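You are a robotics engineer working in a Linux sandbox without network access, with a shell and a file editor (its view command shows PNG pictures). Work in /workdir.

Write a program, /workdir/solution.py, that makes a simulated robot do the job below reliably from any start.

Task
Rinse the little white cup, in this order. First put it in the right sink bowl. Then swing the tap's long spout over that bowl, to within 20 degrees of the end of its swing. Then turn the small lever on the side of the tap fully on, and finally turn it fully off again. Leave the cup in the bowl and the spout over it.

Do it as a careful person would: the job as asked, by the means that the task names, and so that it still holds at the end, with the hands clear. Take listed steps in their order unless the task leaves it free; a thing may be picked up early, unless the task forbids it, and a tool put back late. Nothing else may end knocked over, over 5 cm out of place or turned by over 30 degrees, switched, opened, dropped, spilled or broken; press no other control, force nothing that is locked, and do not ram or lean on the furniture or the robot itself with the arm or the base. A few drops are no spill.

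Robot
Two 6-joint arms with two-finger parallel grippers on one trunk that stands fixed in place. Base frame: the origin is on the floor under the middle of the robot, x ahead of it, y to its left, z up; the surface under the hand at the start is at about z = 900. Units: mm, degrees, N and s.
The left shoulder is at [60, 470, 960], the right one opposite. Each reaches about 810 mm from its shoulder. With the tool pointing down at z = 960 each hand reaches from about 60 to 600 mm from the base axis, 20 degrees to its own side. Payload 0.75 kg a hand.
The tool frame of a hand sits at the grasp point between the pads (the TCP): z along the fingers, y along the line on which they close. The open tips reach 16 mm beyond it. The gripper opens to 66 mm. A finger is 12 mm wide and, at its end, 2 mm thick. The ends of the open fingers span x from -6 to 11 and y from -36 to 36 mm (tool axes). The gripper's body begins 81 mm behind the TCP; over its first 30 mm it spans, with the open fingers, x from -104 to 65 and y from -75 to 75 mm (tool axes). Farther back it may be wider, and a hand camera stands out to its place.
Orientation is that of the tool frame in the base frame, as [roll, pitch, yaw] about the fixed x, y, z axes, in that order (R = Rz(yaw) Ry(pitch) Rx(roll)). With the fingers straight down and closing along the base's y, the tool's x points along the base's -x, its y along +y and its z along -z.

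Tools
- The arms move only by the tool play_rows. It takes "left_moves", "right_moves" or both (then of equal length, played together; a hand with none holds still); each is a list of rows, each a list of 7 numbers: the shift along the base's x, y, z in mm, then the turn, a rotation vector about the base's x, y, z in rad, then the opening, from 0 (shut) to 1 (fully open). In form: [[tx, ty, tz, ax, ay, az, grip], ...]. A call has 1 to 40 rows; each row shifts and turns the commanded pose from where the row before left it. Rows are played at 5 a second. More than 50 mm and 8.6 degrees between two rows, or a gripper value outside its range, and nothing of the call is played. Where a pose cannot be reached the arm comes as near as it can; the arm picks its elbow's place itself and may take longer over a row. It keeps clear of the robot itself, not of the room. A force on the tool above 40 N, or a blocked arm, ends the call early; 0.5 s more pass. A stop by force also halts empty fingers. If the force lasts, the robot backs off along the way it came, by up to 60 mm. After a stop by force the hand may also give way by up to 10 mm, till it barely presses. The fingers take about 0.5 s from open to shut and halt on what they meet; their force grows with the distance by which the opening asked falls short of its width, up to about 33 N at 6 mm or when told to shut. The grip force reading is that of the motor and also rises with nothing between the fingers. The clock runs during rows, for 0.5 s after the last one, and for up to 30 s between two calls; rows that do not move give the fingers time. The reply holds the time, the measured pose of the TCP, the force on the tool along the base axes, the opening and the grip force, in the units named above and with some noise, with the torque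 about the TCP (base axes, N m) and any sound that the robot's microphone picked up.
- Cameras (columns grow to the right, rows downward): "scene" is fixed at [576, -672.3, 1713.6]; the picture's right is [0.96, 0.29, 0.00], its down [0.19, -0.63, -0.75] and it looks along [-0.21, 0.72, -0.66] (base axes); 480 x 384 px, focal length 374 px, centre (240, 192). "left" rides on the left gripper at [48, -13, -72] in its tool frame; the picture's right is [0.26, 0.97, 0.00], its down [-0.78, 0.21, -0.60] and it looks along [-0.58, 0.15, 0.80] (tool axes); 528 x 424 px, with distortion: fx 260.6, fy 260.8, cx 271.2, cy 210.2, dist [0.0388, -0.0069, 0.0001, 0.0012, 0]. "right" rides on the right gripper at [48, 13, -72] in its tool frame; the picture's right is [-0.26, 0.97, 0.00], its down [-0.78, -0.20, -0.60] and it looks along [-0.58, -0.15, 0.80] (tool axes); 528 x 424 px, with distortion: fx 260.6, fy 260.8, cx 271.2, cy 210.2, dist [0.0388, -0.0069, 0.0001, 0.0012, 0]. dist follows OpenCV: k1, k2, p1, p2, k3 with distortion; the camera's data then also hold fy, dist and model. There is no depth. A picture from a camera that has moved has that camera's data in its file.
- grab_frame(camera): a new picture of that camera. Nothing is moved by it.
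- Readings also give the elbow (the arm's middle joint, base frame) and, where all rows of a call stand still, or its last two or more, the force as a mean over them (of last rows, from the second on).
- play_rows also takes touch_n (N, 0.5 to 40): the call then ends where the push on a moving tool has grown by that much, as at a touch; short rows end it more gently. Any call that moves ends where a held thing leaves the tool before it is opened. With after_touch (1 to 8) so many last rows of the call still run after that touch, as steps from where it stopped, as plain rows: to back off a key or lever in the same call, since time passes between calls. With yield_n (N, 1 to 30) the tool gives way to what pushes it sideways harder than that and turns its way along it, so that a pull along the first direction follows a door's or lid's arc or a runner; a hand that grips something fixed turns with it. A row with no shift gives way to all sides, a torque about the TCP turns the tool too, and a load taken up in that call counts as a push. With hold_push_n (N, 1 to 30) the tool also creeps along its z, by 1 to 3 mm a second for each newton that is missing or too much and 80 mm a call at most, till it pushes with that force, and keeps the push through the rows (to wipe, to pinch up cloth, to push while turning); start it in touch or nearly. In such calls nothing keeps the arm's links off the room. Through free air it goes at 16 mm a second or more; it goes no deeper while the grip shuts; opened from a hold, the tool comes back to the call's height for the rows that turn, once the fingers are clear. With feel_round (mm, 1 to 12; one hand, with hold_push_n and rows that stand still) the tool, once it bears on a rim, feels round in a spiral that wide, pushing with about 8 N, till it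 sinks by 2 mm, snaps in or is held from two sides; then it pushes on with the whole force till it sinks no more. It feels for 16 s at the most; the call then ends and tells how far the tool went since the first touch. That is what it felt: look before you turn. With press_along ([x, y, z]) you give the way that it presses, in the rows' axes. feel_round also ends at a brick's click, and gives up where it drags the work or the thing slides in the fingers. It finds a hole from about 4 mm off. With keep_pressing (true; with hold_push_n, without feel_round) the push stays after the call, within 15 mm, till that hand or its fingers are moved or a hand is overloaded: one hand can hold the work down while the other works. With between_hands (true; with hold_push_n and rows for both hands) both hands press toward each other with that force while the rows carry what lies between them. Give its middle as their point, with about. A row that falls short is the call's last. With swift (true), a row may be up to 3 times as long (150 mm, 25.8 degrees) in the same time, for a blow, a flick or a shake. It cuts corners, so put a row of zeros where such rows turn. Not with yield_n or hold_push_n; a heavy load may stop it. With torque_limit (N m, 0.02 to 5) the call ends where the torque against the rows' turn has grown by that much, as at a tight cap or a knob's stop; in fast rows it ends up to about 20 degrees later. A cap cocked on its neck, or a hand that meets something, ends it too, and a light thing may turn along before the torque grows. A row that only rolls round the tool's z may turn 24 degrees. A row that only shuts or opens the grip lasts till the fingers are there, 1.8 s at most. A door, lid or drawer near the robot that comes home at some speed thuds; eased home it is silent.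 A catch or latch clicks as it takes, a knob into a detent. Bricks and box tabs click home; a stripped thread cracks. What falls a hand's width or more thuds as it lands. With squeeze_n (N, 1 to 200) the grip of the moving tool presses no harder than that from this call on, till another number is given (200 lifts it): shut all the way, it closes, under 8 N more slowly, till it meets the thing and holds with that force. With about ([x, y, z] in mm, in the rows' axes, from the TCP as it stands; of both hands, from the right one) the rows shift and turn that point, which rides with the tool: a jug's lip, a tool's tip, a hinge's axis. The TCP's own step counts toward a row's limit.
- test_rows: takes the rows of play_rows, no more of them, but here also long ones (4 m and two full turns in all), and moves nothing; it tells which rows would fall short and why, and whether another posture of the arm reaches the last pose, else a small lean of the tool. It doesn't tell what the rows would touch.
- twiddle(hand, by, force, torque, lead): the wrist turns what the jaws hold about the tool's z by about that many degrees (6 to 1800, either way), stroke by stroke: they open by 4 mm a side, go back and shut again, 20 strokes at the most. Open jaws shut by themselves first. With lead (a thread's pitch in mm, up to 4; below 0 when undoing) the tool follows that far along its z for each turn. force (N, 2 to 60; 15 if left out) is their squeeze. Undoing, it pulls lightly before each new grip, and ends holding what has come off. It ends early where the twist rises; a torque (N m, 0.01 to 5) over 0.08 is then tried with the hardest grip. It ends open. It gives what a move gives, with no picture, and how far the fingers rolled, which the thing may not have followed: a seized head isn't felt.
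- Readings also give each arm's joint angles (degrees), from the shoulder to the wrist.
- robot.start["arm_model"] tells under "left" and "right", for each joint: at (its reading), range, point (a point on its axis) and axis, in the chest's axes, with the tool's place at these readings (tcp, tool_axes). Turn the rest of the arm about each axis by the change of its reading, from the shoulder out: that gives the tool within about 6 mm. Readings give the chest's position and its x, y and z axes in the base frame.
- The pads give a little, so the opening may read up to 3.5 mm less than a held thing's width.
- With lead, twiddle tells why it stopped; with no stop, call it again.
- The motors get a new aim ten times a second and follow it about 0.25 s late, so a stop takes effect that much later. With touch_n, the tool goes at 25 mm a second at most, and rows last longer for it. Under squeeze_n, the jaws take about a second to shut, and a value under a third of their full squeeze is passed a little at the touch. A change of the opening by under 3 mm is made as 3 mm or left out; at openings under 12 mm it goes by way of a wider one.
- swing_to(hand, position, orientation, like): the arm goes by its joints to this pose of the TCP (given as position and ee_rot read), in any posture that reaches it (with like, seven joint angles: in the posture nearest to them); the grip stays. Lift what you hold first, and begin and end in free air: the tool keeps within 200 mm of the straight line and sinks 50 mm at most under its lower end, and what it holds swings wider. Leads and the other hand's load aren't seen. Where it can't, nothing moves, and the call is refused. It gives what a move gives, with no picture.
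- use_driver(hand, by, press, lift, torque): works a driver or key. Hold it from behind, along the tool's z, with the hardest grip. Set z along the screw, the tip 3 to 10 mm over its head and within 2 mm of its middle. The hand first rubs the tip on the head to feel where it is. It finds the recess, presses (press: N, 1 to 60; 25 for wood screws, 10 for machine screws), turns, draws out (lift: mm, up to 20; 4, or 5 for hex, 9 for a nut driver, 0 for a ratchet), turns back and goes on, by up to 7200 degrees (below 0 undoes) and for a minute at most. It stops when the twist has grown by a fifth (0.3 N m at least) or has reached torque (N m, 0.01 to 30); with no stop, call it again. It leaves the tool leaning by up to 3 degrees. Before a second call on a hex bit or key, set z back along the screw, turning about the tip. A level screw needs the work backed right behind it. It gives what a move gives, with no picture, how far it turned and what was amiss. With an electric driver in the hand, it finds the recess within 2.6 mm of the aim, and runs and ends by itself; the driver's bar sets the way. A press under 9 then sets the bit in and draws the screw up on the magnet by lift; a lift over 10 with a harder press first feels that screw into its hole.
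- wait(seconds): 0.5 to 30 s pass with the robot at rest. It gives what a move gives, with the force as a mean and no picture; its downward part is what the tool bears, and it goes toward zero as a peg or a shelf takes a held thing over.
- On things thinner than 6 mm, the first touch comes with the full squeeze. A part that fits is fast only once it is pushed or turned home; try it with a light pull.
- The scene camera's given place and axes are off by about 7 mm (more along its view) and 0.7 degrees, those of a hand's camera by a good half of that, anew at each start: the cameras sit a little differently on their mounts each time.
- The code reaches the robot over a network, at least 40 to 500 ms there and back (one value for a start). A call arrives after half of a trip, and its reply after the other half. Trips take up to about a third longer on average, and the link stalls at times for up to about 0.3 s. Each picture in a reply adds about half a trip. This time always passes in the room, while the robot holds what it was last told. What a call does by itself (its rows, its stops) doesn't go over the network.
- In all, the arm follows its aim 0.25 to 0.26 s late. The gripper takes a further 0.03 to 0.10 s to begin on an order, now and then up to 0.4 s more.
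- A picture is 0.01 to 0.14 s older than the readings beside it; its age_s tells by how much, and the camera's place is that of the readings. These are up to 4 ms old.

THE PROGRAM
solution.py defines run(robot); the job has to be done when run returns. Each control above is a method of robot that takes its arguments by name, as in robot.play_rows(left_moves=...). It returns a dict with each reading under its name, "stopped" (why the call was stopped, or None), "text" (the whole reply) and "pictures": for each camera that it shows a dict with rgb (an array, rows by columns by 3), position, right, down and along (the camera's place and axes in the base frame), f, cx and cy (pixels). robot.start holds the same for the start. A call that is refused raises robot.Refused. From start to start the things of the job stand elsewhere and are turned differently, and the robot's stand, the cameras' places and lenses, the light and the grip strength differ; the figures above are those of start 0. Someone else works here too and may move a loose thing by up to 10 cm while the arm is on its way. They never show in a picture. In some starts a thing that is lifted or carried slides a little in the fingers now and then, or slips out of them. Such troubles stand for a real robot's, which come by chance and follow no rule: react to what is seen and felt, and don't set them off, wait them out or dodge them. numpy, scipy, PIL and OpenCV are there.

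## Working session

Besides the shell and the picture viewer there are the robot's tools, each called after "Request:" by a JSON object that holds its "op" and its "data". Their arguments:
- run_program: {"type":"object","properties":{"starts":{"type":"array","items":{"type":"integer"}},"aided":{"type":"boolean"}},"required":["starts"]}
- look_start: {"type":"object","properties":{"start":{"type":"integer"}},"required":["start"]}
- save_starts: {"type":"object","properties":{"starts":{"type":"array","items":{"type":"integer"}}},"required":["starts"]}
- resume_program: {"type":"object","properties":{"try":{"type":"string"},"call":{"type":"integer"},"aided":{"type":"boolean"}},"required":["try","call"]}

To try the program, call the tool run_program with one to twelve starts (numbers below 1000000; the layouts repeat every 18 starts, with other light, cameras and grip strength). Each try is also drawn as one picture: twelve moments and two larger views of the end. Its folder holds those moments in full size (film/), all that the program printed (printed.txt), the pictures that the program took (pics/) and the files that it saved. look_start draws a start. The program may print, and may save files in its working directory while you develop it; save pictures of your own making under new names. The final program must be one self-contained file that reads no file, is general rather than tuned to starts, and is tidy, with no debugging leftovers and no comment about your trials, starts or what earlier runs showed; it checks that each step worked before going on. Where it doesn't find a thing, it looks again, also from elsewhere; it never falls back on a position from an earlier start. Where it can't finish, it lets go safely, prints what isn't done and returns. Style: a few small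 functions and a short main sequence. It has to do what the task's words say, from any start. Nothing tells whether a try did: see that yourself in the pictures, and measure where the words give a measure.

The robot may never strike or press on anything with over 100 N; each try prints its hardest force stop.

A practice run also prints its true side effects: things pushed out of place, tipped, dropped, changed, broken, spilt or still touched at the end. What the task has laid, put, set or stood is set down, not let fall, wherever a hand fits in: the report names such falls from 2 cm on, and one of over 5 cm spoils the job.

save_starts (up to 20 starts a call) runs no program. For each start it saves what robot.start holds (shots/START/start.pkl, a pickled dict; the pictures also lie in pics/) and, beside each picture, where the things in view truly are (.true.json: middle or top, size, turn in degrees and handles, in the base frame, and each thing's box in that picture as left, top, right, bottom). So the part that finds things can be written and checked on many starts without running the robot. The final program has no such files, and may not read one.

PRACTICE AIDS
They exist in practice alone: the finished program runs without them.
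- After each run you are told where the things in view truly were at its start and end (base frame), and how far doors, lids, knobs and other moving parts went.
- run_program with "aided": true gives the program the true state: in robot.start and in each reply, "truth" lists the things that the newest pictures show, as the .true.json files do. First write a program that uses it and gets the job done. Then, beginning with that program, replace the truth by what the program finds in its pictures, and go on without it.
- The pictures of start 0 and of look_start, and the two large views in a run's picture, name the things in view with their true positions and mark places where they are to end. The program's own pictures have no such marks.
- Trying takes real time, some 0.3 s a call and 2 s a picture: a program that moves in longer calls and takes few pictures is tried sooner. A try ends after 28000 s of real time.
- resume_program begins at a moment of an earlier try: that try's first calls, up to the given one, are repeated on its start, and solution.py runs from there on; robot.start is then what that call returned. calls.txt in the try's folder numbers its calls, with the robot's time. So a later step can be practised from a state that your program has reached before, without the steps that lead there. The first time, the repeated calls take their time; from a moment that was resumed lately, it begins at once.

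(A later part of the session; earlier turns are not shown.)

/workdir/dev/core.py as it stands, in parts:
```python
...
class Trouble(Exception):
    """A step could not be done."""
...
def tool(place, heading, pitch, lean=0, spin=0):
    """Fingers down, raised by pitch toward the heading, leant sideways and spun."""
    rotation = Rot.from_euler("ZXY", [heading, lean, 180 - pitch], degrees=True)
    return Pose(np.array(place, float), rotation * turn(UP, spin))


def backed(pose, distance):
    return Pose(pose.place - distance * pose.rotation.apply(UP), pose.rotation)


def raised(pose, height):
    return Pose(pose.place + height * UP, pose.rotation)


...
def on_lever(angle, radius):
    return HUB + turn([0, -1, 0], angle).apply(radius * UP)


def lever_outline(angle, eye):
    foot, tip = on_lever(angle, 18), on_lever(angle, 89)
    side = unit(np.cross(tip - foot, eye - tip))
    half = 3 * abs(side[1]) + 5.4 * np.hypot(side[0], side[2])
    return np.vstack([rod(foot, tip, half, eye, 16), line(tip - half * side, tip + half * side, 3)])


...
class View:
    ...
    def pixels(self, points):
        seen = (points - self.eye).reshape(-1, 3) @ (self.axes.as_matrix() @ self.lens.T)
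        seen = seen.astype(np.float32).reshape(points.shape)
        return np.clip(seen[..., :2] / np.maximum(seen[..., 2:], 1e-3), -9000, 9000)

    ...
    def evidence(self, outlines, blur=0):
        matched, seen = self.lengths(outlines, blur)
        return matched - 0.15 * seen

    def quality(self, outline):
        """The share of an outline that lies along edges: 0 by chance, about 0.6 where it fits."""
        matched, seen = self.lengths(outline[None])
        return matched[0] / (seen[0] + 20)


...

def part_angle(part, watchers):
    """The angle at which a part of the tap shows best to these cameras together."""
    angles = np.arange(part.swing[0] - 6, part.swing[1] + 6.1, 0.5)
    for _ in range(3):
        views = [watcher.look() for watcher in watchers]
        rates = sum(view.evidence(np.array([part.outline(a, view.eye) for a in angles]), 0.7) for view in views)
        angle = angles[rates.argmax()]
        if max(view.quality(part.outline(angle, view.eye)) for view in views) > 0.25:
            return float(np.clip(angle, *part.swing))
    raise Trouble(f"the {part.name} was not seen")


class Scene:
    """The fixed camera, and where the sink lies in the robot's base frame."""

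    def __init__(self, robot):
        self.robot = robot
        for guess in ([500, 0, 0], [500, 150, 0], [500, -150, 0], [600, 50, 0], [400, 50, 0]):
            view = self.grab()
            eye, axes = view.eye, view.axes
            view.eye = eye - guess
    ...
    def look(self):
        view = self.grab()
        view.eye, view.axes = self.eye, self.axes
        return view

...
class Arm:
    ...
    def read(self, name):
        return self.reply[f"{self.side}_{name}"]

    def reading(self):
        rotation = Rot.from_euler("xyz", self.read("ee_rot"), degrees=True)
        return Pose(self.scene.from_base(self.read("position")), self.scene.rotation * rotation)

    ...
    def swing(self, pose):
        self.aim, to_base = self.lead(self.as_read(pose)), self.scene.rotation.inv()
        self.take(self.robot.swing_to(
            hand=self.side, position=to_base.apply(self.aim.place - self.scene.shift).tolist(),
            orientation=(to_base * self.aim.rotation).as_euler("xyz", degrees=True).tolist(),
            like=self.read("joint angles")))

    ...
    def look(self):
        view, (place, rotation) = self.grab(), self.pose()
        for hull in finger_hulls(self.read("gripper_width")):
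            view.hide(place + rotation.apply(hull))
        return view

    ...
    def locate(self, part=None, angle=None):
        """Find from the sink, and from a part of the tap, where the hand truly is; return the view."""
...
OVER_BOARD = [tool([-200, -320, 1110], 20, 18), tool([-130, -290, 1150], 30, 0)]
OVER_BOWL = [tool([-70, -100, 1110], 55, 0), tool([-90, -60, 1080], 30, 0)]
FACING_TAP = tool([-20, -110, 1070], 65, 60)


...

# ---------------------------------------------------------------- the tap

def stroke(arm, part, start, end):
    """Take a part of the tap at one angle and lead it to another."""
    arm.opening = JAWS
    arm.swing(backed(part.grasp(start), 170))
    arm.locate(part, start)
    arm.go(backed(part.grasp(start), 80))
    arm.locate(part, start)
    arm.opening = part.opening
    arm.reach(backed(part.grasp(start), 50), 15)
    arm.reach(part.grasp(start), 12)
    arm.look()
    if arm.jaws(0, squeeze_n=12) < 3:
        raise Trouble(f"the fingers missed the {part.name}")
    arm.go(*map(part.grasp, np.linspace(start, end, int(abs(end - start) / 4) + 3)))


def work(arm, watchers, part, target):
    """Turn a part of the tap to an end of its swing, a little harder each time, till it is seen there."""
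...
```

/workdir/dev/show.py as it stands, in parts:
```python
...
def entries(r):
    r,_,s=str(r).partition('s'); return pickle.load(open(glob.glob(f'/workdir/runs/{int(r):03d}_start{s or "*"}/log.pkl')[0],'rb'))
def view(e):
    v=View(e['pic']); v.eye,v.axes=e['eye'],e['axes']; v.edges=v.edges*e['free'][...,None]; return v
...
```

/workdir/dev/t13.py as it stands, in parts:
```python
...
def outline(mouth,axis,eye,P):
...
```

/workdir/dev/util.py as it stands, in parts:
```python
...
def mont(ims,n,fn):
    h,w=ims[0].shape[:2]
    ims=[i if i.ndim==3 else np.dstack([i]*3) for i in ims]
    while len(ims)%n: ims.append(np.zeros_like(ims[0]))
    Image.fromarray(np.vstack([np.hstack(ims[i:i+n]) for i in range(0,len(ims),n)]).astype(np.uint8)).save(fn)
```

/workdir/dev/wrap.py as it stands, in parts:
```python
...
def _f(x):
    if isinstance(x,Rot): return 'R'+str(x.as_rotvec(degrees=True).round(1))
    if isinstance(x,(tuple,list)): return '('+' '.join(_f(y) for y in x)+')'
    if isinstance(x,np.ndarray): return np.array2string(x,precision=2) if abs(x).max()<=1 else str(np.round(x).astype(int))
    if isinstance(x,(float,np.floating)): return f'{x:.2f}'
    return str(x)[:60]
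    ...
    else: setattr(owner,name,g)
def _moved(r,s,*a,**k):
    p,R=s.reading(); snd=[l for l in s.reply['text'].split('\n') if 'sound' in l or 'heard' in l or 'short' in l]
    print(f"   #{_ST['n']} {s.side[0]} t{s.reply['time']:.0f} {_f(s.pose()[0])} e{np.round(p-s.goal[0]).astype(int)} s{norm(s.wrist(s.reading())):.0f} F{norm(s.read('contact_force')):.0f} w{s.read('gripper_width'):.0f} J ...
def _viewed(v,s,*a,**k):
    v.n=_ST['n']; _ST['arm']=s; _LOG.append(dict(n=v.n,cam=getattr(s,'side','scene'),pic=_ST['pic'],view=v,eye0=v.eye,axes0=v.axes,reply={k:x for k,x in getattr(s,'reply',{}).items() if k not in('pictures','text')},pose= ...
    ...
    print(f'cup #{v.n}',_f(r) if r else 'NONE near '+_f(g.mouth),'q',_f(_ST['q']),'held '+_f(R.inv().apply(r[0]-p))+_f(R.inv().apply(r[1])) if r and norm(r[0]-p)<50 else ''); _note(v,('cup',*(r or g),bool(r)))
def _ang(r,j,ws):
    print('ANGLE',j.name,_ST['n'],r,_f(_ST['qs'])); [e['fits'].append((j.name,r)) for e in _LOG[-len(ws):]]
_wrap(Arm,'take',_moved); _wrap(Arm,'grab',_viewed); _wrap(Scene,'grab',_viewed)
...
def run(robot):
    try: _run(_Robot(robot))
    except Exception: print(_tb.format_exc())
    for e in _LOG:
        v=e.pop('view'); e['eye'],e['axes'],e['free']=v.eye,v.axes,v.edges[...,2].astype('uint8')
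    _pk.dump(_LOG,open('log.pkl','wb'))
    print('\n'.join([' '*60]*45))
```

Request:
{"op": "run_program", "data": {"starts": [2], "aided": true}}

```text
start 2: the program ran to its end; ended at 126 s after 90 calls; force stops 1, the hardest at 40 N; side effects: none; picture: runs/006_start2/film.png
truly, at the start (base frame, mm): kahawa cup middle [419.0, -175.0, 927.0], turned 7.0 degrees; sink right top [490.0, 55.0, 754.0], turned -90.0 degrees; sink swivel spout middle [630.0, 241.0, 1136.0], turned to -10.0 degrees (shut -50.0, open 50.0); sink tap lever middle [695.0, 181.0, 969.0], turned to 0.0 degrees (shut 0.0, open 50.0); microwave door middle [379.0, -595.0, 1021.0], turned to 0.0 degrees (shut 0.0, open 100.0); microwave power middle [231.0, -721.0, 1040.0], turned to 100.0 degrees (shut 0.0, open 100.0); microwave timer middle [231.0, -721.0, 965.0], turned to 0.0 degrees (shut 0.0, open 180.0); microwave middle [457.0, -723.0, 1017.0], turned -134.0 degrees; tea glass middle [516.0, -280.0, 943.0], turned -90.0 degrees; white plate middle [688.0, -375.0, 1168.0], turned 0.0 degrees; white plate middle [688.0, -341.0, 1168.0], turned 0.0 degrees; white plate middle [688.0, -307.0, 1168.0], turned 0.0 degrees; white plate middle [688.0, -273.0, 1168.0], turned 0.0 degrees; dish rack middle [686.0, -290.0, 1054.0], turned -90.0 degrees; vacuum flask middle [543.0, 806.0, 1011.0], turned -30.0 degrees
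truly, at the end (base frame, mm): kahawa cup middle [522.0, 33.0, 778.0], turned 73.0 degrees; sink right top [490.0, 55.0, 754.0], turned -90.0 degrees; sink swivel spout middle [653.0, 180.0, 1136.0], turned to 50.0 degrees (shut -50.0, open 50.0); sink tap lever middle [695.0, 181.0, 969.0], turned to -0.0 degrees (shut 0.0, open 50.0); tea glass middle [516.0, -280.0, 943.0], turned -90.0 degrees; white plate middle [688.0, -239.0, 1168.0], turned 0.0 degrees; white plate middle [688.0, -273.0, 1168.0], turned 0.0 degrees; white plate middle [688.0, -307.0, 1168.0], turned 0.0 degrees; white plate middle [688.0, -341.0, 1168.0], turned 0.0 degrees; dish rack middle [686.0, -290.0, 1054.0], turned -90.0 degrees; white plate middle [688.0, -375.0, 1168.0], turned 0.0 degrees; microwave door middle [379.0, -595.0, 1021.0], turned to 0.0 degrees (shut 0.0, open 100.0)
truly, parts that move: sink swivel spout turns from -50 (shut) to 50 (open) degrees: -10 at the start, -10 to 50 on the way, 50 at the end; sink tap lever turns from 0 (shut) to 50 (open) degrees: 0 at the start, 0 to 50 on the way, -0 at the end; microwave door turns from 0 (shut) to 100 (open) degrees: 0 at the start, 0 to 0 on the way, 0 at the end; microwave power turns from 0 (shut) to 100 (open) degrees: 100 at the start, 100 to 100 on the way, 100 at the end; microwave timer turns from 0 (shut) to 180 (open) degrees: 0 at the start, 0 to 0 on the way, 0 at the end
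```

```bash
cd /workdir; dev/p 006; cd dev; python - <<'E'
from show import *
print([(e['n'],e['cam'][0]) for e in entries(6)])
E
```

```text
== /workdir/runs/006_start2
 #1 pic scene T:cup[-71 -230 927]t0 T:sp-10.0 T:lv0.0 T:gl[26 -335 943]
sink [487. 57.2 -0.] R[-0. -0. -0.9] q 0.61 dt 1.82
 #2 r t4 [-128 -289 1153] e[2 1 3] s548 F21 w66 J[0 109 7] 
mount right [-6.3 0.5 5.7] q 0.71
locate #4 ([5 -4 3] R[-1.6 1.8 3.]) q 0.62 
 #5 r t9 [2 -24 992] e[-1 2 -1] s587 F29 w66 J[-11 62 0] 
locate #6 ([1 -5 -4] R[-2.4 0.6 2.5]) q 0.63 
pitch 30
 #7 r t13 [-201 -320 1118] e[-1 0 8] s417 F14 w66 J[-10 79 31] 
locate #8 ([6 -1 0] R[-2.9 1.2 1.9]) q 0.60 
cup #8 ([-66 -225 951] [0.01 0. 1.]) q 0.55 
 #9 r t16 [-122 -173 1040] e[-1 6 6] s493 F16 w40 J[-32 77 66] 
 #10 r t17 [-122 -179 1034] e[-2 5 4] s488 F20 w40 J[-32 77 67] 
cup #11 ([-69 -224 954] [0.05 -0.01 1.]) q 0.64 
 #12 r t19 [-97 -185 989] e[-3 2 2] s473 F4 w40 J[-33 68 68] 
 #13 r t20 [-93 -187 986] e[-2 2 1] s472 F5 w40 J[-33 68 68] 
cup #14 ([-69 -224 953] [0.02 0.01 1.]) q 0.63 
 #15 r t22 [-70 -193 944] e[0 3 1] s464 F6 w40 J[-35 61 69] 
 #16 r t23 [-70 -197 942] e[0 2 -1] s461 F18 w40 J[-35 60 69] 
cup #17 ([-69 -225 952] [0.04 -0.01 1.]) q 0.56 held [-3 -29 -4][-0.53 -0.2 -0.83]
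 #18 r t25 [-69 -197 943] e[0 2 1] s461 F14 w6 J[-35 60 69] T:cup[-71 -225 928]t1
 #19 pic right T:cup[-71 -226 928]t1
cup #19 ([-69 -220 953] [0.02 0. 1.]) q 0.63 held [-3 -24 -4][-0.51 -0.19 -0.84]
 #20 r t27 [-67 -194 977] e[2 3 -1] s476 F9 w6 J[-34 65 66] T:cup[-69 -222 962]t2
cup #21 ([-67 -217 986] [0.01 -0. 1.]) q 0.62 held [-3 -24 -4][-0.51 -0.2 -0.83]
 #22 r t32 [14 -11 819] e[1 0 0] s571 F6 w5 J[-14 39 4] T:cup[35 -21 805]t7
cup #23 ([34 -24 828] [-0.04 -0.08 1.]) q 0.61 held [-3 -25 -3][-0.43 -0.21 -0.88]
 #24 r t34 [12 -13 794] e[-2 -1 0] s567 F8 w5 J[-14 36 6] T:cup[33 -22 780]t7
 #25 r t35 [12 -13 791] e[-2 -2 -3] s567 F8 w30 J[-14 35 6] T:cup[35 -21 779]t2
 #26 r t38 [-13 -30 1030] e[-1 4 -3] s585 F20 w30 J[-10 64 -2] T:cup[32 -22 778]t0
 #27 r t40 [-115 -152 1109] e[1 1 -1] s596 F8 w66 J[1 113 -3] 
locate #28 ([3 -7 1] R[-1.7 1.3 3.]) q 0.65 
cup #28 ([32 -22 803] [0. -0. 1.]) q 0.45 
 #29 r t44 [-19 -108 1073] e[1 2 3] s469 F6 w66 J[54 26 -62] 
locate #30 ([-3 1 -6] R[-1.2 -0.7 3.8]) q 0.63 
mount left [-0.3 1.4 2.3] q 0.70
locate #32 ([-10 -6 5] R[-2.7 -1. 4.]) q 0.69 
ANGLE spout 34 -10.5 (0.59 0.42)
 #35 l t49 [-38 342 1181] e[1 0 -1] s388 F7 w66 J[87 78 -13] 
locate #36 ([-7 14 6] R[-4. 1.6 4.]) q 0.63 
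 #37 l t51 [15 270 1179] e[3 2 0] s412 F16 w66 J[92 60 -17] 
locate #38 ([-6 19 6] R[-4.4 2.3 3.7]) q 0.68 
 #39 l t53 [31 244 1177] e[1 0 0] s422 F16 w66 J[94 56 -18] 
 #40 l t55 [59 201 1175] e[1 -1 -1] s449 F16 w66 J[94 50 -17] 
 #42 l t59 [60 201 1176] e[3 -2 0] s450 F7 w22 J[95 50 -17] 
 #43 l t64 [116 60 1175] e[3 3 -1] s534 F26 w18 J[88 33 -5] T:sp50.0
 #44 l t65 [115 56 1172] e[2 -1 -4] s534 F19 w66 J[88 33 -4] 
 #45 l t68 [33 179 1180] e[4 0 3] s432 F19 w66 J[97 44 -18] 
 #46 l t69 [32 179 1180] e[3 0 3] s431 F18 w66 J[97 44 -18] 
ANGLE spout 48 50.0 (0.57 0.43)
ANGLE lever 50 0.5 (0.51 0.54)
 #51 l t72 [40 147 1051] e[2 -1 -1] s386 F8 w66 J[54 -40 133] 
locate #52 ([-6 22 5] R[-4.6 1.1 5.3]) q 0.59 
 #53 l t74 [126 134 1036] e[0 -2 -4] s456 F18 w66 J[51 -31 132] 
locate #54 ([-4 27 3] R[-5.8 0.7 4.3]) q 0.57 
 #55 l t76 [156 131 1032] e[1 -1 -4] s485 F18 w45 J[58 -28 123] 
 #56 l t77 [156 131 1032] e[1 -1 -6] s486 F8 w42 J[59 -28 123] 
 #57 l t78 [157 132 1033] e[2 -1 -7] s486 F15 w42 J[58 -28 123] 
 #58 l t80 [206 125 1023] e[2 0 -5] s528 F23 w42 J[64 -24 116] 
 #59 l t81 [206 125 1020] e[3 0 -13] s528 F6 w42 J[66 -23 113] 
 #60 l t82 [205 123 1027] e[3 -1 -12] s529 F8 w42 J[68 -23 112] 
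 #62 l t86 [206 126 1030] e[5 1 -9] s530 F2 w6 J[68 -23 111] T:lv-0.0
 #63 l t90 [162 128 1008] e[0 0 0] s504 F9 w7 J[88 -24 95] stopped in row 16 (left hand): the force on the tool passed its limit at 40 N (the readings are from after the stop); the commanded pose is now the measured one 
Looking again: the left hand was stopped on its way.
 #64 l t91 [162 129 1008] e[0 0 0] s503 F1 w42 J[88 -24 95] 
 #65 l t93 [23 145 1074] e[2 -2 18] s410 F17 w42 J[86 -34 101] 
 #66 l t95 [23 145 1073] e[2 -2 17] s410 F15 w66 J[86 -34 101] 
ANGLE lever 68 50.0 (0.54 0.19)
ANGLE lever 70 50.0 (0.54 0.19)
 #71 l t96 [-4 145 1064] e[3 -3 1] s396 F17 w66 J[92 -35 98] 
locate #72 ([-6 20 1] R[-4.3 2.1 5.6]) q 0.58 
 #73 l t98 [77 137 1029] e[0 1 -2] s435 F17 w66 J[80 -27 106] 
locate #74 ([-6 22 3] R[-4.5 1.9 5.8]) q 0.50 
 #75 l t101 [108 131 1017] e[3 -1 -3] s458 F18 w42 J[79 -24 106] 
 #76 l t102 [105 130 1017] e[2 -2 -6] s458 F15 w42 J[82 -24 103] 
 #77 l t103 [105 131 1023] e[2 -3 -3] s458 F18 w42 J[82 -24 103] 
 #78 l t104 [153 124 1000] e[2 -1 -3] s494 F18 w42 J[84 -22 100] 
 #79 l t106 [153 124 999] e[3 -2 -7] s494 F21 w42 J[83 -22 100] 
 #80 l t106 [153 125 1001] e[4 -1 -8] s494 F21 w42 J[84 -22 99] 
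 #82 l t110 [152 125 1001] e[4 -2 -8] s493 F24 w9 J[85 -22 99] 
 #83 l t114 [209 121 1018] e[-1 -4 -9] s526 F29 w6 J[52 -23 127] T:lv-0.0
 #84 l t115 [210 119 1021] e[0 -6 -7] s528 F22 w41 J[53 -22 127] 
 #85 l t118 [65 139 1038] e[2 -3 -2] s404 F18 w42 J[47 -37 138] 
 #86 l t119 [64 139 1037] e[1 -2 -3] s404 F14 w66 J[48 -37 137] 
ANGLE lever 88 0.5 (0.51 0.60)
 #89 l t123 [-181 415 1162] e[0 0 4] s465 F10 w66 J[-5 106 2] 
 #90 r t126 [-129 -286 1159] e[1 4 9] s557 F21 w66 J[1 112 11] 
[(1, 's'), (3, 'r'), (4, 'r'), (6, 'r'), (8, 'r'), (11, 'r'), (14, 'r'), (17, 'r'), (19, 'r'), (21, 'r'), (23, 'r'), (28, 'r'), (30, 'r'), (31, 'l'), (32, 'l'), (33, 's'), (34, 'r'), (36, 'l'), (38, 'l'), (41, 'l'), (47, 's'), (48, 'r'), (49, 's'), (50, 'r'), (52, 'l'), (54, 'l'), (61, 'l'), (67, 's'), (68, 'r'), (69, 's'), (70, 'r'), (72, 'l'), (74, 'l'), (81, 'l'), (87, 's'), (88, 'r')]
```

```bash
cd /workdir/dev; K=0.75 python show.py 6:6,8,11,23,28,30,34,48,50,68,36,38,54,61,74,81
```

```text
(no output)
```

View /workdir/dev/a.png

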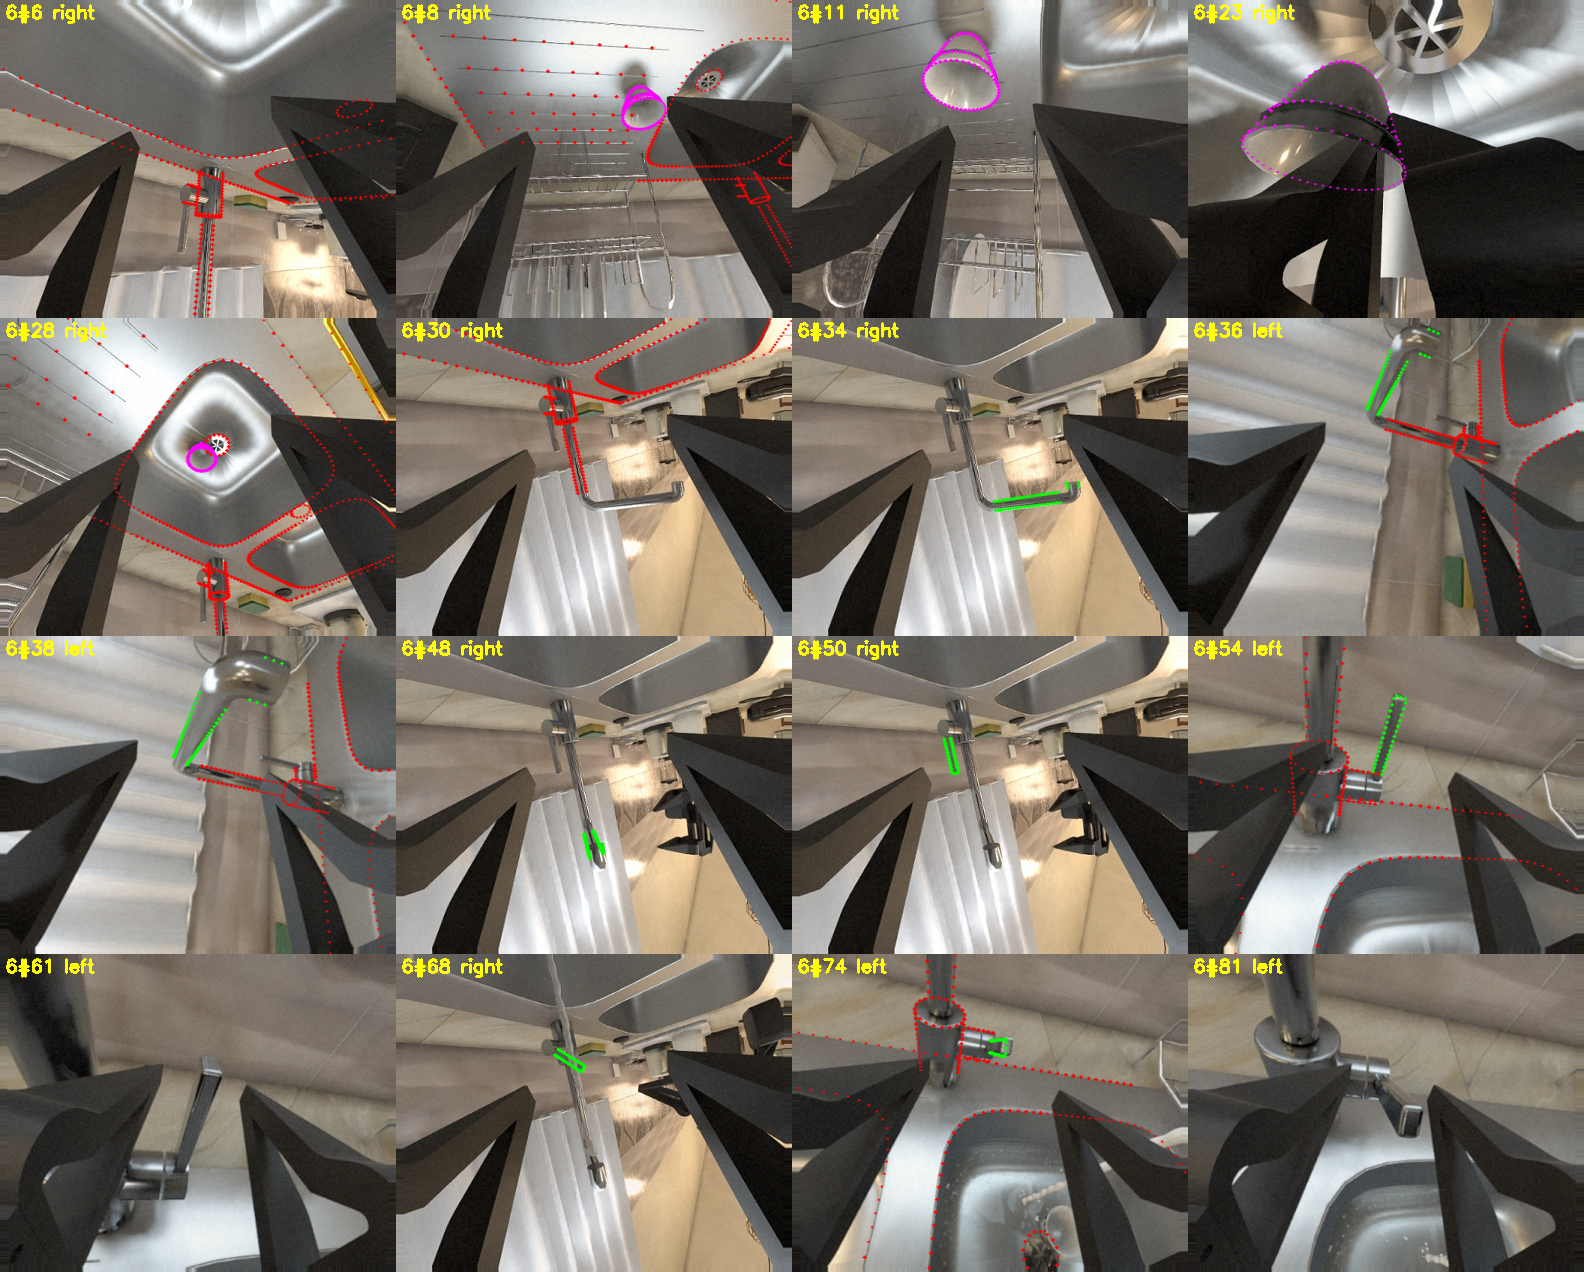

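```bash
cd /workdir/dev; cat > t15.py <<'E'
from show import *
E={e['n']:e for e in entries(6)}
ims=[]
for n,P,h in((68,on_lever(50,45),45),(72,on_lever(50,45),45),(67,on_lever(50,45),30),(28,np.array([32,-22,790.]),45)):
    v=view(E[n]); u=v.pixels(P[None])[0]; s=200/h
    ims.append(cv2.warpAffine(v.rgb,np.array([[s,0,200-s*u[0]],[0,s,200-s*u[1]]]),(400,400),flags=cv2.INTER_CUBIC).clip(0,255))
    if n!=28: print(n,v.evidence(np.array([lever_outline(a,v.eye) for a in range(-4,57,2)]),.7).round().astype(int).tolist())
mont(ims,4,'a.png')
E
python t15.py
```

```text
68 [-26, -25, -22, -20, -17, -15, -14, -10, -5, -2, -1, -5, -9, -9, -4, 2, 0, -3, -5, -1, 6, 7, 6, -2, -10, -8, -2, 8, 2, -8, -12]
72 [-56, -56, -54, -54, -59, -60, -56, -60, -61, -60, -59, -58, -57, -56, -51, -50, -49, -46, -39, -36, -29, -24, -20, -13, -13, -7, -2, 6, -8, -14, -9]
67 [-4, -3, -4, -6, -5, -3, 0, 2, 3, 1, -2, -1, 3, 3, 1, -2, -1, 2, 3, 3, 6, 8, 7, 6, 10, 21, 34, 38, 31, 22, 13]
```

View /workdir/dev/a.png

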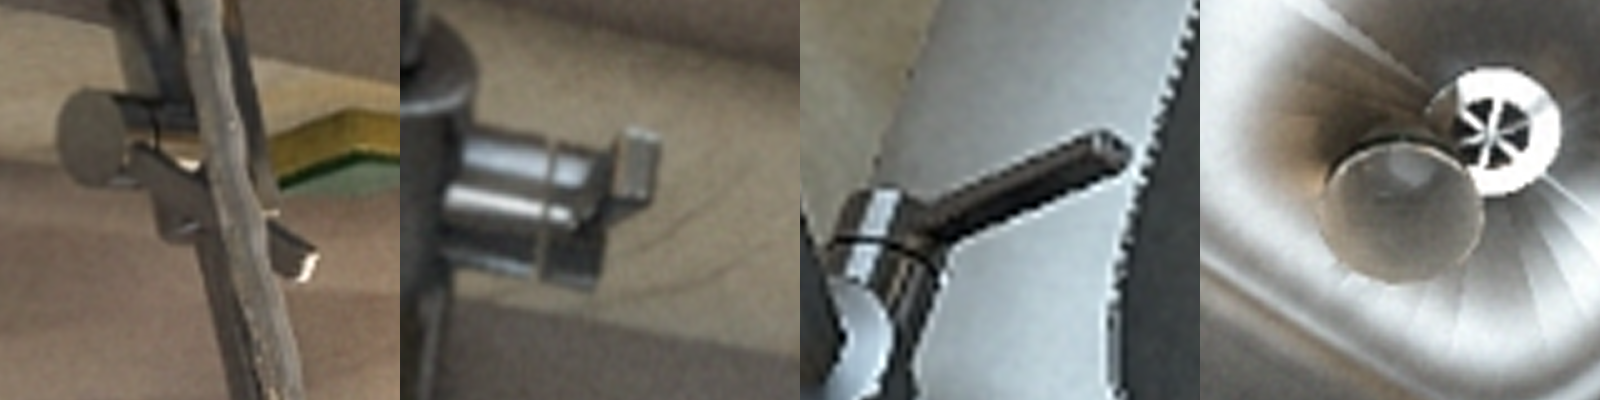

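```bash
cd /workdir/dev; python - <<'E'
s=open('core.py').read()
def rep(a,b):
    global s
    assert a in s,a
    s=s.replace(a,b)
rep('''OVER_BOWL = [tool([-70, -100, 1110], 55, 0), tool([-90, -60, 1080], 30, 0)]
FACING_TAP = tool([-20, -110, 1070], 65, 60)
''','''OVER_BOWL = [tool([-85, -100, 1010], 55, 10), tool([-125, -150, 1100], 55, 0)]
''')
rep('''# ---------------------------------------------------------------- the tap

''','''# ---------------------------------------------------------------- the tap

RIGHT_OF_TAP, LEFT_OF_TAP = tool([-20, -110, 1070], 65, 60), tool([-20, 320, 1165], -62, 85, spin=-90)


def part_angle(arm, watchers, part):
    """The angle at which a part of the tap shows best to the hand and the watchers together."""
    angles = np.arange(part.swing[0] - 6, part.swing[1] + 6.1, 0.5)
    for lookout in (LEFT_OF_TAP, raised(LEFT_OF_TAP, -60), backed(LEFT_OF_TAP, 60)):
        arm.swing(lookout)
        views = [arm.locate()] + [watcher.look() for watcher in watchers]
        rates = sum(view.evidence(np.array([part.outline(a, view.eye) for a in angles]), 0.7) for view in views)
        angle = angles[rates.argmax()]
        if max(view.quality(part.outline(angle, view.eye)) for view in views) > 0.3:
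            return float(np.clip(angle, *part.swing))
    raise Trouble(f"the {part.name} was not seen")


''')
a=s.index('def part_angle(part, watchers)'); b=s.index('class Scene'); s=s[:a]+s[b:]
rep('part_angle(part, watchers)','part_angle(arm, watchers, part)')
rep('squeeze_n=12','squeeze_n=7')
open('core.py','w').write(s)
s=open('wrap.py').read()
rep('def _ang(r,j,ws):','def _ang(r,arm,ws,j):'); rep('_LOG[-len(ws):]','_LOG[-len(ws)-1:]'); rep("_f(_ST['qs'])","_f(_ST['qs'][-3:])")
rep("def _moved(r,s,*a,**k):\n","_MV=[]\ndef _moved(r,s,*a,**k):\n    _MV.append(dict(n=_ST['n'],side=s.side,aim=tuple(s.aim),goal=tuple(s.goal),read=tuple(s.reading()),drag=s.drag,shoulder=s.shoulder,J=s.read('joint angles'),F=s.read('contact_force'),w=s.read('gripper_width'),stopped=s.reply['stopped'],text=s.reply['text']))\n")
rep("    _pk.dump(_LOG,open('log.pkl','wb'))\n","    _pk.dump(_LOG,open('log.pkl','wb')); _pk.dump(_MV,open('moves.pkl','wb'))\n")
open('wrap.py','w').write(s)
E
cat core.py wrap.py > ../solution.py
```

```text
(no output)
```

Request:
{"op": "run_program", "data": {"starts": [13,1,8,14], "aided": true}}

```text
start 13: the program ran to its end; ended at 46 s after 25 calls; force stops 0; side effects: none; picture: runs/007_start13/film.png
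truly, at the start (base frame, mm): kahawa cup middle [488.0, -137.0, 927.0], turned -125.0 degrees; sink right top [540.0, 105.0, 754.0], turned -90.0 degrees; sink swivel spout middle [680.0, 291.0, 1136.0], turned to -10.0 degrees (shut -50.0, open 50.0); sink tap lever middle [745.0, 231.0, 969.0], turned to 0.0 degrees (shut 0.0, open 50.0); microwave door middle [429.0, -545.0, 1021.0], turned to 0.0 degrees (shut 0.0, open 100.0); microwave power middle [281.0, -671.0, 1040.0], turned to 100.0 degrees (shut 0.0, open 100.0); microwave timer middle [281.0, -671.0, 965.0], turned to 0.0 degrees (shut 0.0, open 180.0); microwave middle [507.0, -673.0, 1017.0], turned -134.0 degrees; tea glass middle [577.0, -230.0, 943.0], turned -90.0 degrees; sandwich maker plug middle [290.0, 833.0, 921.0], turned 142.0 degrees
truly, at the end (base frame, mm): kahawa cup middle [551.0, 51.0, 778.0], turned -57.0 degrees; sink right top [540.0, 105.0, 754.0], turned -90.0 degrees; sink swivel spout middle [680.0, 291.0, 1136.0], turned to -10.0 degrees (shut -50.0, open 50.0); sink tap lever middle [745.0, 231.0, 969.0], turned to 0.0 degrees (shut 0.0, open 50.0); tea glass middle [577.0, -230.0, 943.0], turned -90.0 degrees; dish rack middle [736.0, -240.0, 1054.0], turned -90.0 degrees; white plate middle [738.0, -189.0, 1168.0], turned 0.0 degrees; white plate middle [738.0, -223.0, 1168.0], turned 0.0 degrees; white plate middle [738.0, -257.0, 1168.0], turned 0.0 degrees; sandwich maker plug middle [290.0, 833.0, 921.0], turned 142.0 degrees; white plate middle [738.0, -291.0, 1168.0], turned 0.0 degrees
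truly, parts that move: sink swivel spout turns from -50 (shut) to 50 (open) degrees: -10 at the start, -10 to -10 on the way, -10 at the end; sink tap lever turns from 0 (shut) to 50 (open) degrees: 0 at the start, 0 to 0 on the way, 0 at the end; microwave door turns from 0 (shut) to 100 (open) degrees: 0 at the start, 0 to 0 on the way, 0 at the end; microwave power turns from 0 (shut) to 100 (open) degrees: 100 at the start, 100 to 100 on the way, 100 at the end; microwave timer turns from 0 (shut) to 180 (open) degrees: 0 at the start, 0 to 0 on the way, 0 at the end

start 1: the program ran to its end; ended at 66 s after 38 calls; force stops 0; side effects: none; picture: runs/007_start1/film.png
truly, at the start (base frame, mm): kahawa cup middle [372.0, -159.0, 927.0], turned -75.0 degrees; sink right top [540.0, 55.0, 754.0], turned -90.0 degrees; sink swivel spout middle [680.0, 241.0, 1136.0], turned to -10.0 degrees (shut -50.0, open 50.0); sink tap lever middle [745.0, 181.0, 969.0], turned to 0.0 degrees (shut 0.0, open 50.0); microwave door middle [429.0, -595.0, 1021.0], turned to 0.0 degrees (shut 0.0, open 100.0); microwave power middle [281.0, -721.0, 1040.0], turned to 100.0 degrees (shut 0.0, open 100.0); tea glass middle [390.0, -312.0, 943.0], turned -90.0 degrees; microwave timer middle [281.0, -721.0, 965.0], turned to 0.0 degrees (shut 0.0, open 180.0); microwave middle [507.0, -723.0, 1017.0], turned -134.0 degrees; sandwich maker plug middle [290.0, 783.0, 921.0], turned 142.0 degrees; white plate middle [738.0, -375.0, 1168.0], turned 0.0 degrees
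truly, at the end (base frame, mm): kahawa cup middle [552.0, 21.0, 778.0], turned -18.0 degrees; sink right top [540.0, 55.0, 754.0], turned -90.0 degrees; sink swivel spout middle [680.0, 241.0, 1136.0], turned to -10.0 degrees (shut -50.0, open 50.0); sink tap lever middle [745.0, 181.0, 969.0], turned to 0.0 degrees (shut 0.0, open 50.0); dish rack middle [736.0, -290.0, 1054.0], turned -90.0 degrees; white plate middle [738.0, -239.0, 1168.0], turned 0.0 degrees; sandwich maker plug middle [290.0, 783.0, 921.0], turned 142.0 degrees; white plate middle [738.0, -273.0, 1168.0], turned 0.0 degrees; white plate middle [738.0, -307.0, 1168.0], turned 0.0 degrees; white plate middle [738.0, -341.0, 1168.0], turned 0.0 degrees
truly, parts that move: sink swivel spout turns from -50 (shut) to 50 (open) degrees: -10 at the start, -10 to -10 on the way, -10 at the end; sink tap lever turns from 0 (shut) to 50 (open) degrees: 0 at the start, 0 to 0 on the way, 0 at the end; microwave door turns from 0 (shut) to 100 (open) degrees: 0 at the start, 0 to 0 on the way, 0 at the end; microwave power turns from 0 (shut) to 100 (open) degrees: 100 at the start, 100 to 100 on the way, 100 at the end; microwave timer turns from 0 (shut) to 180 (open) degrees: 0 at the start, 0 to 0 on the way, 0 at the end; right sink cupboard door turns from 0 (shut) to 95 (open) degrees: 0 at the start, 0 to 0 on the way, 0 at the end

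start 8: the program ran to its end; ended at 47 s after 29 calls; force stops 0; side effects: none; picture: runs/007_start8/film.png
truly, at the start (base frame, mm): kahawa cup middle [410.0, -275.0, 927.0], turned -38.0 degrees; sink right top [490.0, 55.0, 754.0], turned -90.0 degrees; sink swivel spout middle [630.0, 241.0, 1136.0], turned to -10.0 degrees (shut -50.0, open 50.0); sink tap lever middle [695.0, 181.0, 969.0], turned to 0.0 degrees (shut 0.0, open 50.0); microwave door middle [379.0, -595.0, 1021.0], turned to 0.0 degrees (shut 0.0, open 100.0); tea glass middle [340.0, -386.0, 943.0], turned -90.0 degrees; microwave power middle [231.0, -721.0, 1040.0], turned to 100.0 degrees (shut 0.0, open 100.0); microwave timer middle [231.0, -721.0, 965.0], turned to 0.0 degrees (shut 0.0, open 180.0); microwave middle [457.0, -723.0, 1017.0], turned -134.0 degrees; sandwich maker plug middle [240.0, 783.0, 921.0], turned 142.0 degrees; white plate middle [688.0, -375.0, 1168.0], turned 0.0 degrees; white plate middle [688.0, -341.0, 1168.0], turned 0.0 degrees; flask stopper middle [528.0, 815.0, 1142.0], turned -30.0 degrees; white plate middle [688.0, -307.0, 1168.0], turned 0.0 degrees; white plate middle [688.0, -273.0, 1168.0], turned 0.0 degrees; dish rack middle [686.0, -290.0, 1054.0], turned -90.0 degrees
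truly, at the end (base frame, mm): kahawa cup middle [524.0, 50.0, 778.0], turned 19.0 degrees; sink right top [490.0, 55.0, 754.0], turned -90.0 degrees; sink swivel spout middle [630.0, 241.0, 1136.0], turned to -10.0 degrees (shut -50.0, open 50.0); sink tap lever middle [695.0, 181.0, 969.0], turned to 0.0 degrees (shut 0.0, open 50.0); tea glass middle [340.0, -386.0, 943.0], turned -90.0 degrees; dish rack middle [686.0, -290.0, 1054.0], turned -90.0 degrees; white plate middle [688.0, -239.0, 1168.0], turned 0.0 degrees; white plate middle [688.0, -273.0, 1168.0], turned 0.0 degrees; sandwich maker plug middle [240.0, 783.0, 921.0], turned 142.0 degrees; white plate middle [688.0, -307.0, 1168.0], turned 0.0 degrees; flask stopper middle [528.0, 815.0, 1142.0], turned -30.0 degrees; white plate middle [688.0, -341.0, 1168.0], turned 0.0 degrees; vacuum flask middle [543.0, 806.0, 1011.0], turned -30.0 degrees
truly, parts that move: sink swivel spout turns from -50 (shut) to 50 (open) degrees: -10 at the start, -10 to -10 on the way, -10 at the end; sink tap lever turns from 0 (shut) to 50 (open) degrees: 0 at the start, 0 to 0 on the way, 0 at the end; microwave door turns from 0 (shut) to 100 (open) degrees: 0 at the start, 0 to 0 on the way, 0 at the end; microwave power turns from 0 (shut) to 100 (open) degrees: 100 at the start, 100 to 100 on the way, 100 at the end; microwave timer turns from 0 (shut) to 180 (open) degrees: 0 at the start, 0 to 0 on the way, 0 at the end

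start 14: the program ran to its end; ended at 160 s after 104 calls; force stops 0; side effects: none; picture: runs/007_start14/film.png
truly, at the start (base frame, mm): kahawa cup middle [322.0, -242.0, 927.0], turned -173.0 degrees; sink right top [490.0, 55.0, 754.0], turned -90.0 degrees; sink swivel spout middle [630.0, 241.0, 1136.0], turned to -10.0 degrees (shut -50.0, open 50.0); sink tap lever middle [695.0, 181.0, 969.0], turned to 0.0 degrees (shut 0.0, open 50.0); microwave door middle [379.0, -595.0, 1021.0], turned to 0.0 degrees (shut 0.0, open 100.0); tea glass middle [405.0, -280.0, 943.0], turned -90.0 degrees; microwave middle [457.0, -723.0, 1017.0], turned -134.0 degrees; sandwich maker plug middle [240.0, 783.0, 921.0], turned 142.0 degrees; white plate middle [688.0, -375.0, 1168.0], turned 0.0 degrees; white plate middle [688.0, -341.0, 1168.0], turned 0.0 degrees; flask stopper middle [528.0, 815.0, 1142.0], turned -30.0 degrees; white plate middle [688.0, -307.0, 1168.0], turned 0.0 degrees; white plate middle [688.0, -273.0, 1168.0], turned 0.0 degrees; dish rack middle [686.0, -290.0, 1054.0], turned -90.0 degrees; vacuum flask middle [543.0, 806.0, 1011.0], turned -30.0 degrees
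truly, at the end (base frame, mm): kahawa cup middle [346.0, -226.0, 927.0], turned -139.0 degrees; sink right top [490.0, 55.0, 754.0], turned -90.0 degrees; sink swivel spout middle [630.0, 241.0, 1136.0], turned to -10.0 degrees (shut -50.0, open 50.0); sink tap lever middle [695.0, 181.0, 969.0], turned to 0.0 degrees (shut 0.0, open 50.0); tea glass middle [405.0, -280.0, 943.0], turned -90.0 degrees; white plate middle [688.0, -239.0, 1168.0], turned 0.0 degrees; white plate middle [688.0, -273.0, 1168.0], turned 0.0 degrees; dish rack middle [686.0, -290.0, 1054.0], turned -90.0 degrees; white plate middle [688.0, -307.0, 1168.0], turned 0.0 degrees; sandwich maker plug middle [240.0, 783.0, 921.0], turned 142.0 degrees; white plate middle [688.0, -341.0, 1168.0], turned 0.0 degrees; flask stopper middle [528.0, 815.0, 1142.0], turned -30.0 degrees; white plate middle [688.0, -375.0, 1168.0], turned 0.0 degrees; vacuum flask middle [543.0, 806.0, 1011.0], turned -30.0 degrees
truly, parts that move: sink swivel spout turns from -50 (shut) to 50 (open) degrees: -10 at the start, -10 to -10 on the way, -10 at the end; sink tap lever turns from 0 (shut) to 50 (open) degrees: 0 at the start, 0 to 0 on the way, 0 at the end; microwave door turns from 0 (shut) to 100 (open) degrees: 0 at the start, 0 to 0 on the way, 0 at the end
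```

```bash
cd /workdir; W=170 dev/p 007_start13 | grep -v '^ File\|^ *\^'; W=170 dev/p 007_start1/ | sed -n '7,50p'; W=170 dev/p 007_start8 | grep '^cup\|^locate'; W=170 dev/p 007_start14 | head -62
```

```text
== /workdir/runs/007_start13
 #1 pic scene T:cup[-52 -242 927]t0 T:sp-10.0 T:lv0.0 T:gl[37 -335 943]
sink [543.5 107.5 -0.] R[-0. -0. -0.4] q 0.54 dt 2.04
 #2 r t6 [-141 -298 1152] e[1 1 2] s589 F30 w66 J[0 117 9] 
mount right [-2.9 -3.1 13.6] q 0.68
locate #4 ([2 2 8] R[1.8 2.6 1.9]) q 0.40 
 #5 r t11 [-32 -51 991] e[-1 1 -2] s586 F30 w66 J[-12 52 -3] 
locate #6 ([-1 -6 2] R[1.1 3.4 -0.1]) q 0.56 
pitch 40
 #7 r t16 [-200 -319 1115] e[0 1 5] s463 F17 w66 J[-12 78 30] 
locate #8 ([-1 -4 6] R[2.4 4. 0.7]) q 0.50 
cup #8 ([-50 -242 952] [0.01 -0. 1.]) q 0.48 
 #9 r t20 [-121 -196 1025] e[-1 2 1] s516 F19 w40 J[-47 73 68] 
cup #10 ([-51 -237 960] [0.02 -0.04 1.]) q 0.61 
 #11 r t22 [-84 -201 987] e[-1 1 0] s517 F19 w40 J[-48 68 69] 
cup #12 ([-54 -238 961] [0.03 -0.03 1.]) q 0.53 
 #13 r t25 [-56 -209 951] e[-2 1 0] s518 F20 w40 J[-49 63 70] 
cup #14 ([-53 -239 960] [0.04 -0.02 1.]) q 0.50 held [-4 -32 0][-0.66 -0.21 -0.72]
 #15 r t28 [-53 -207 953] e[1 3 2] s519 F6 w8 J[-50 62 70] T:cup[-48 -235 928]t4
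cup #16 ([-49 -231 961] [-0.01 0.02 1.]) q 0.56 held [-5 -25 0][-0.64 -0.17 -0.75]
 #17 r t30 [-52 -204 983] e[0 3 -6] s529 F9 w8 J[-48 66 66] T:cup[-47 -231 957]t4
cup #18 ([-49 -229 989] [-0.01 -0. 1.]) q 0.70 held [-4 -25 1][-0.64 -0.2 -0.75]
 #19 r t35 [-16 -36 817] e[-1 -2 -4] s584 F29 w8 J[-16 32 1] T:cup[11 -52 799]t3
cup #20 ([10 -47 823] [0.1 -0.03 0.99]) q 0.54 held [-5 -28 4][-0.65 -0.29 -0.7]
 #21 r t38 [-16 -37 797] e[0 -1 -1] s583 F10 w8 J[-17 29 2] T:cup[12 -54 779]t4
 #22 r t39 [-17 -37 794] e[-1 -1 -3] s583 F9 w30 J[-17 29 2] T:cup[12 -53 779]t1
 #23 r t43 [-43 -59 1025] e[0 4 -8] s586 F9 w30 J[-10 53 -6] T:cup[11 -54 778]t0
 #24 r t45 [-114 -136 1004] e[3 3 -6] s589 F5 w66 J[-3 88 -5] 
locate #25 ([0 -7 8] R[1.7 3.6 1.2]) q 0.57 
cup #25 ([15 -53 803] [0. -0.01 1.]) q 0.45 
Traceback (most recent call last):
NameError: name 'FACING_TAP' is not defined
== /workdir/runs/007_start1/printed.txt
== /workdir/runs/007_start1/solution.py
locate #4 ([22 -4 3] R[-3.4 -1.6 -2.4]) q 0.39 
locate #6 ([19 -8 -2] R[-1.3 -1.6 -0.7]) q 0.61 
locate #8 ([24 -16 2] R[-1.8 -1.2 -1.]) q 0.45 
cup #8 ([-80 -330 953] [0.02 -0.01 1.]) q 0.59 
cup #11 ([-83 -337 951] [0.06 -0. 1.]) q 0.64 
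cup #14 ([-82 -336 950] [0.02 0.02 1.]) q 0.57 
cup #17 ([-80 -336 949] [0.04 -0. 1.]) q 0.55 held [-4 -30 -1][-0.6 -0.19 -0.78]
cup #19 ([-80 -332 950] [-0.02 0.02 1.]) q 0.63 held [-3 -25 -1][-0.56 -0.18 -0.81]
cup #21 ([-79 -329 988] [-0.04 -0.01 1.]) q 0.69 held [-2 -26 -2][-0.56 -0.19 -0.81]
cup #23 ([41 -3 825] [0.02 -0.04 1.]) q 0.60 held [-2 -27 3][-0.57 -0.23 -0.79]
locate #29 ([21 -13 0] R[-2. -1.8 -0.8]) q 0.62 
cup #29 ([34 -4 803] [0.01 0.01 1.]) q 0.51 
== /workdir/runs/007_start14
 #1 pic scene T:cup[-168 -297 927]t0 T:sp-10.0 T:lv0.0 T:gl[-85 -335 943]
sink [479. 57.2 -0.] R[-0. -0. -0.7] q 0.50 dt 2.06
 #2 r t5 [-130 -288 1154] e[0 2 4] s543 F22 w66 J[0 109 8] 
mount right [-6.9 -2.9 10.] q 0.70
locate #4 ([-7 5 11] R[1.1 0.4 -1.5]) q 0.61 
 #5 r t10 [0 -23 994] e[0 0 1] s585 F8 w66 J[-8 63 -7] 
locate #6 ([-20 1 8] R[2.3 0.9 -1.5]) q 0.58 
pitch 30
 #7 r t15 [-200 -319 1119] e[0 1 9] s415 F14 w66 J[-9 79 24] 
locate #8 ([-12 6 9] R[1.5 0.4 -1.8]) q 0.56 
cup #8 ([-165 -294 951] [0.02 0. 1.]) q 0.61 
 #9 r t19 [-220 -244 1038] e[0 4 3] s402 F15 w40 J[-33 78 72] 
 #10 r t20 [-220 -249 1039] e[-1 3 7] s399 F15 w40 J[-34 77 72] 
 #11 r t21 [-220 -249 1033] e[-1 2 4] s397 F8 w40 J[-34 77 72] 
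cup #12 ([-164 -295 959] [0.05 -0. 1.]) q 0.64 
 #13 r t23 [-190 -257 995] e[-1 2 4] s380 F8 w40 J[-35 68 72] 
 #14 r t24 [-190 -258 991] e[-1 2 3] s377 F9 w40 J[-36 67 72] 
cup #15 ([-163 -296 958] [0.03 -0.02 1.]) q 0.57 
 #16 r t27 [-164 -264 952] e[-1 3 4] s365 F8 w40 J[-38 59 73] 
 #17 r t28 [-163 -267 949] e[0 3 4] s363 F8 w40 J[-38 58 74] 
cup #18 ([-164 -295 957] [0.03 -0. 1.]) q 0.58 held [0 -28 -3][-0.52 -0.19 -0.83]
 #19 r t30 [-162 -268 948] e[1 3 4] s362 F10 w6 J[-38 58 74] T:cup[-161 -295 928]t4
cup #20 NONE near [-164 -295 957] q 0.00 
Looking again: the fingers did not get the cup.
 #21 r t33 [-161 -268 948] e[1 2 4] s361 F6 w30 J[-39 58 74] T:cup[-159 -296 927]t0
 #22 r t35 [-181 -258 1039] e[1 3 6] s402 F11 w30 J[-35 73 67] 
 #23 r t37 [-84 -98 1011] e[1 2 1] s567 F28 w66 J[0 85 -7] 
locate #24 ([-14 0 10] R[1.7 0.8 -1.5]) q 0.62 
cup #24 NONE near [16 -64 803] q 0.31 
 #25 r t41 [-125 -150 1099] e[2 4 -1] s587 F9 w66 J[-2 110 -7] 
locate #26 ([-14 1 10] R[1.4 0.3 -1.5]) q 0.60 
cup #26 NONE near [32 -64 803] q 0.33 
 #27 r t45 [-201 -319 1119] e[-1 1 9] s415 F15 w66 J[-9 79 24] 
locate #28 ([-13 5 8] R[1.5 0.2 -1.7]) q 0.55 
cup #28 ([-155 -293 950] [0.02 0. 1.]) q 0.54 
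 #29 r t48 [-209 -244 1038] e[1 3 4] s407 F13 w40 J[-34 77 70] 
 #30 r t50 [-211 -246 1037] e[0 4 7] s405 F15 w40 J[-34 77 70] 
 #31 r t51 [-210 -248 1035] e[0 3 6] s402 F16 w40 J[-34 76 71] 
cup #32 ([-155 -295 958] [0.05 0. 1.]) q 0.64 
 #33 r t53 [-180 -256 994] e[0 3 4] s385 F7 w40 J[-35 67 71] 
 #34 r t54 [-180 -258 993] e[0 3 5] s382 F15 w40 J[-36 67 71] 
cup #35 ([-156 -294 957] [0.02 0.02 1.]) q 0.63 
 #36 r t57 [-157 -264 950] e[0 2 3] s369 F7 w40 J[-38 58 72] 
 #37 r t58 [-156 -265 948] e[0 3 4] s368 F7 w40 J[-38 58 72] 
cup #38 ([-155 -295 956] [0.03 0. 1.]) q 0.56 held [-2 -30 -1][-0.52 -0.18 -0.83]
 #39 r t60 [-155 -266 947] e[1 2 3] s367 F10 w7 J[-38 58 73] T:cup[-156 -291 928]t0
cup #40 NONE near [-155 -295 956] q 0.00 
Looking again: the fingers did not get the cup.
 #41 r t62 [-155 -266 946] e[1 2 2] s367 F5 w30 J[-38 58 73] T:cup[-156 -291 927]t0
 #42 r t64 [-175 -257 1039] e[0 3 6] s408 F10 w30 J[-34 73 66] 
 #43 r t68 [-84 -97 1011] e[1 3 1] s569 F25 w66 J[0 85 -7] 
locate #44 ([-15 0 10] R[1.8 0.7 -1.5]) q 0.62 
cup #44 NONE near [16 -64 803] q 0.33 
 #45 r t71 [-127 -150 1102] e[1 4 2] s589 F13 w66 J[-2 111 -7] 
locate #46 ([-14 1 11] R[1.4 0.4 -1.5]) q 0.61 
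cup #46 NONE near [32 -64 803] q 0.33 
 #47 r t75 [-201 -319 1118] e[-1 1 8] s415 F15 w66 J[-8 80 24] 
locate #48 ([-15 1 7] R[1.8 -0.1 -0.9]) q 0.52 
cup #48 ([-155 -292 951] [0.02 0. 1.]) q 0.54 
 #49 r t79 [-210 -243 1037] e[0 3 2] s413 F16 w40 J[-33 78 70] 
 #50 r t80 [-211 -244 1037] e[0 4 4] s412 F15 w40 J[-33 78 70] grep: /workdir/runs/007_start1/calls.txt/printed.txt: Not a directory
grep: /workdir/runs/007_start1/film/printed.txt: No such file or directory
grep: /workdir/runs/007_start1/film.png/printed.txt: Not a directory
grep: /workdir/runs/007_start1/log.pkl/printed.txt: Not a directory
grep: /workdir/runs/007_start1/moves.pkl/printed.txt: Not a directory
grep: /workdir/runs/007_start1/pics/printed.txt: No such file or directory
grep: /workdir/runs/007_start1/printed.txt/printed.txt: Not a directory
grep: /workdir/runs/007_start1/solution.py/printed.txt: Not a directory
```

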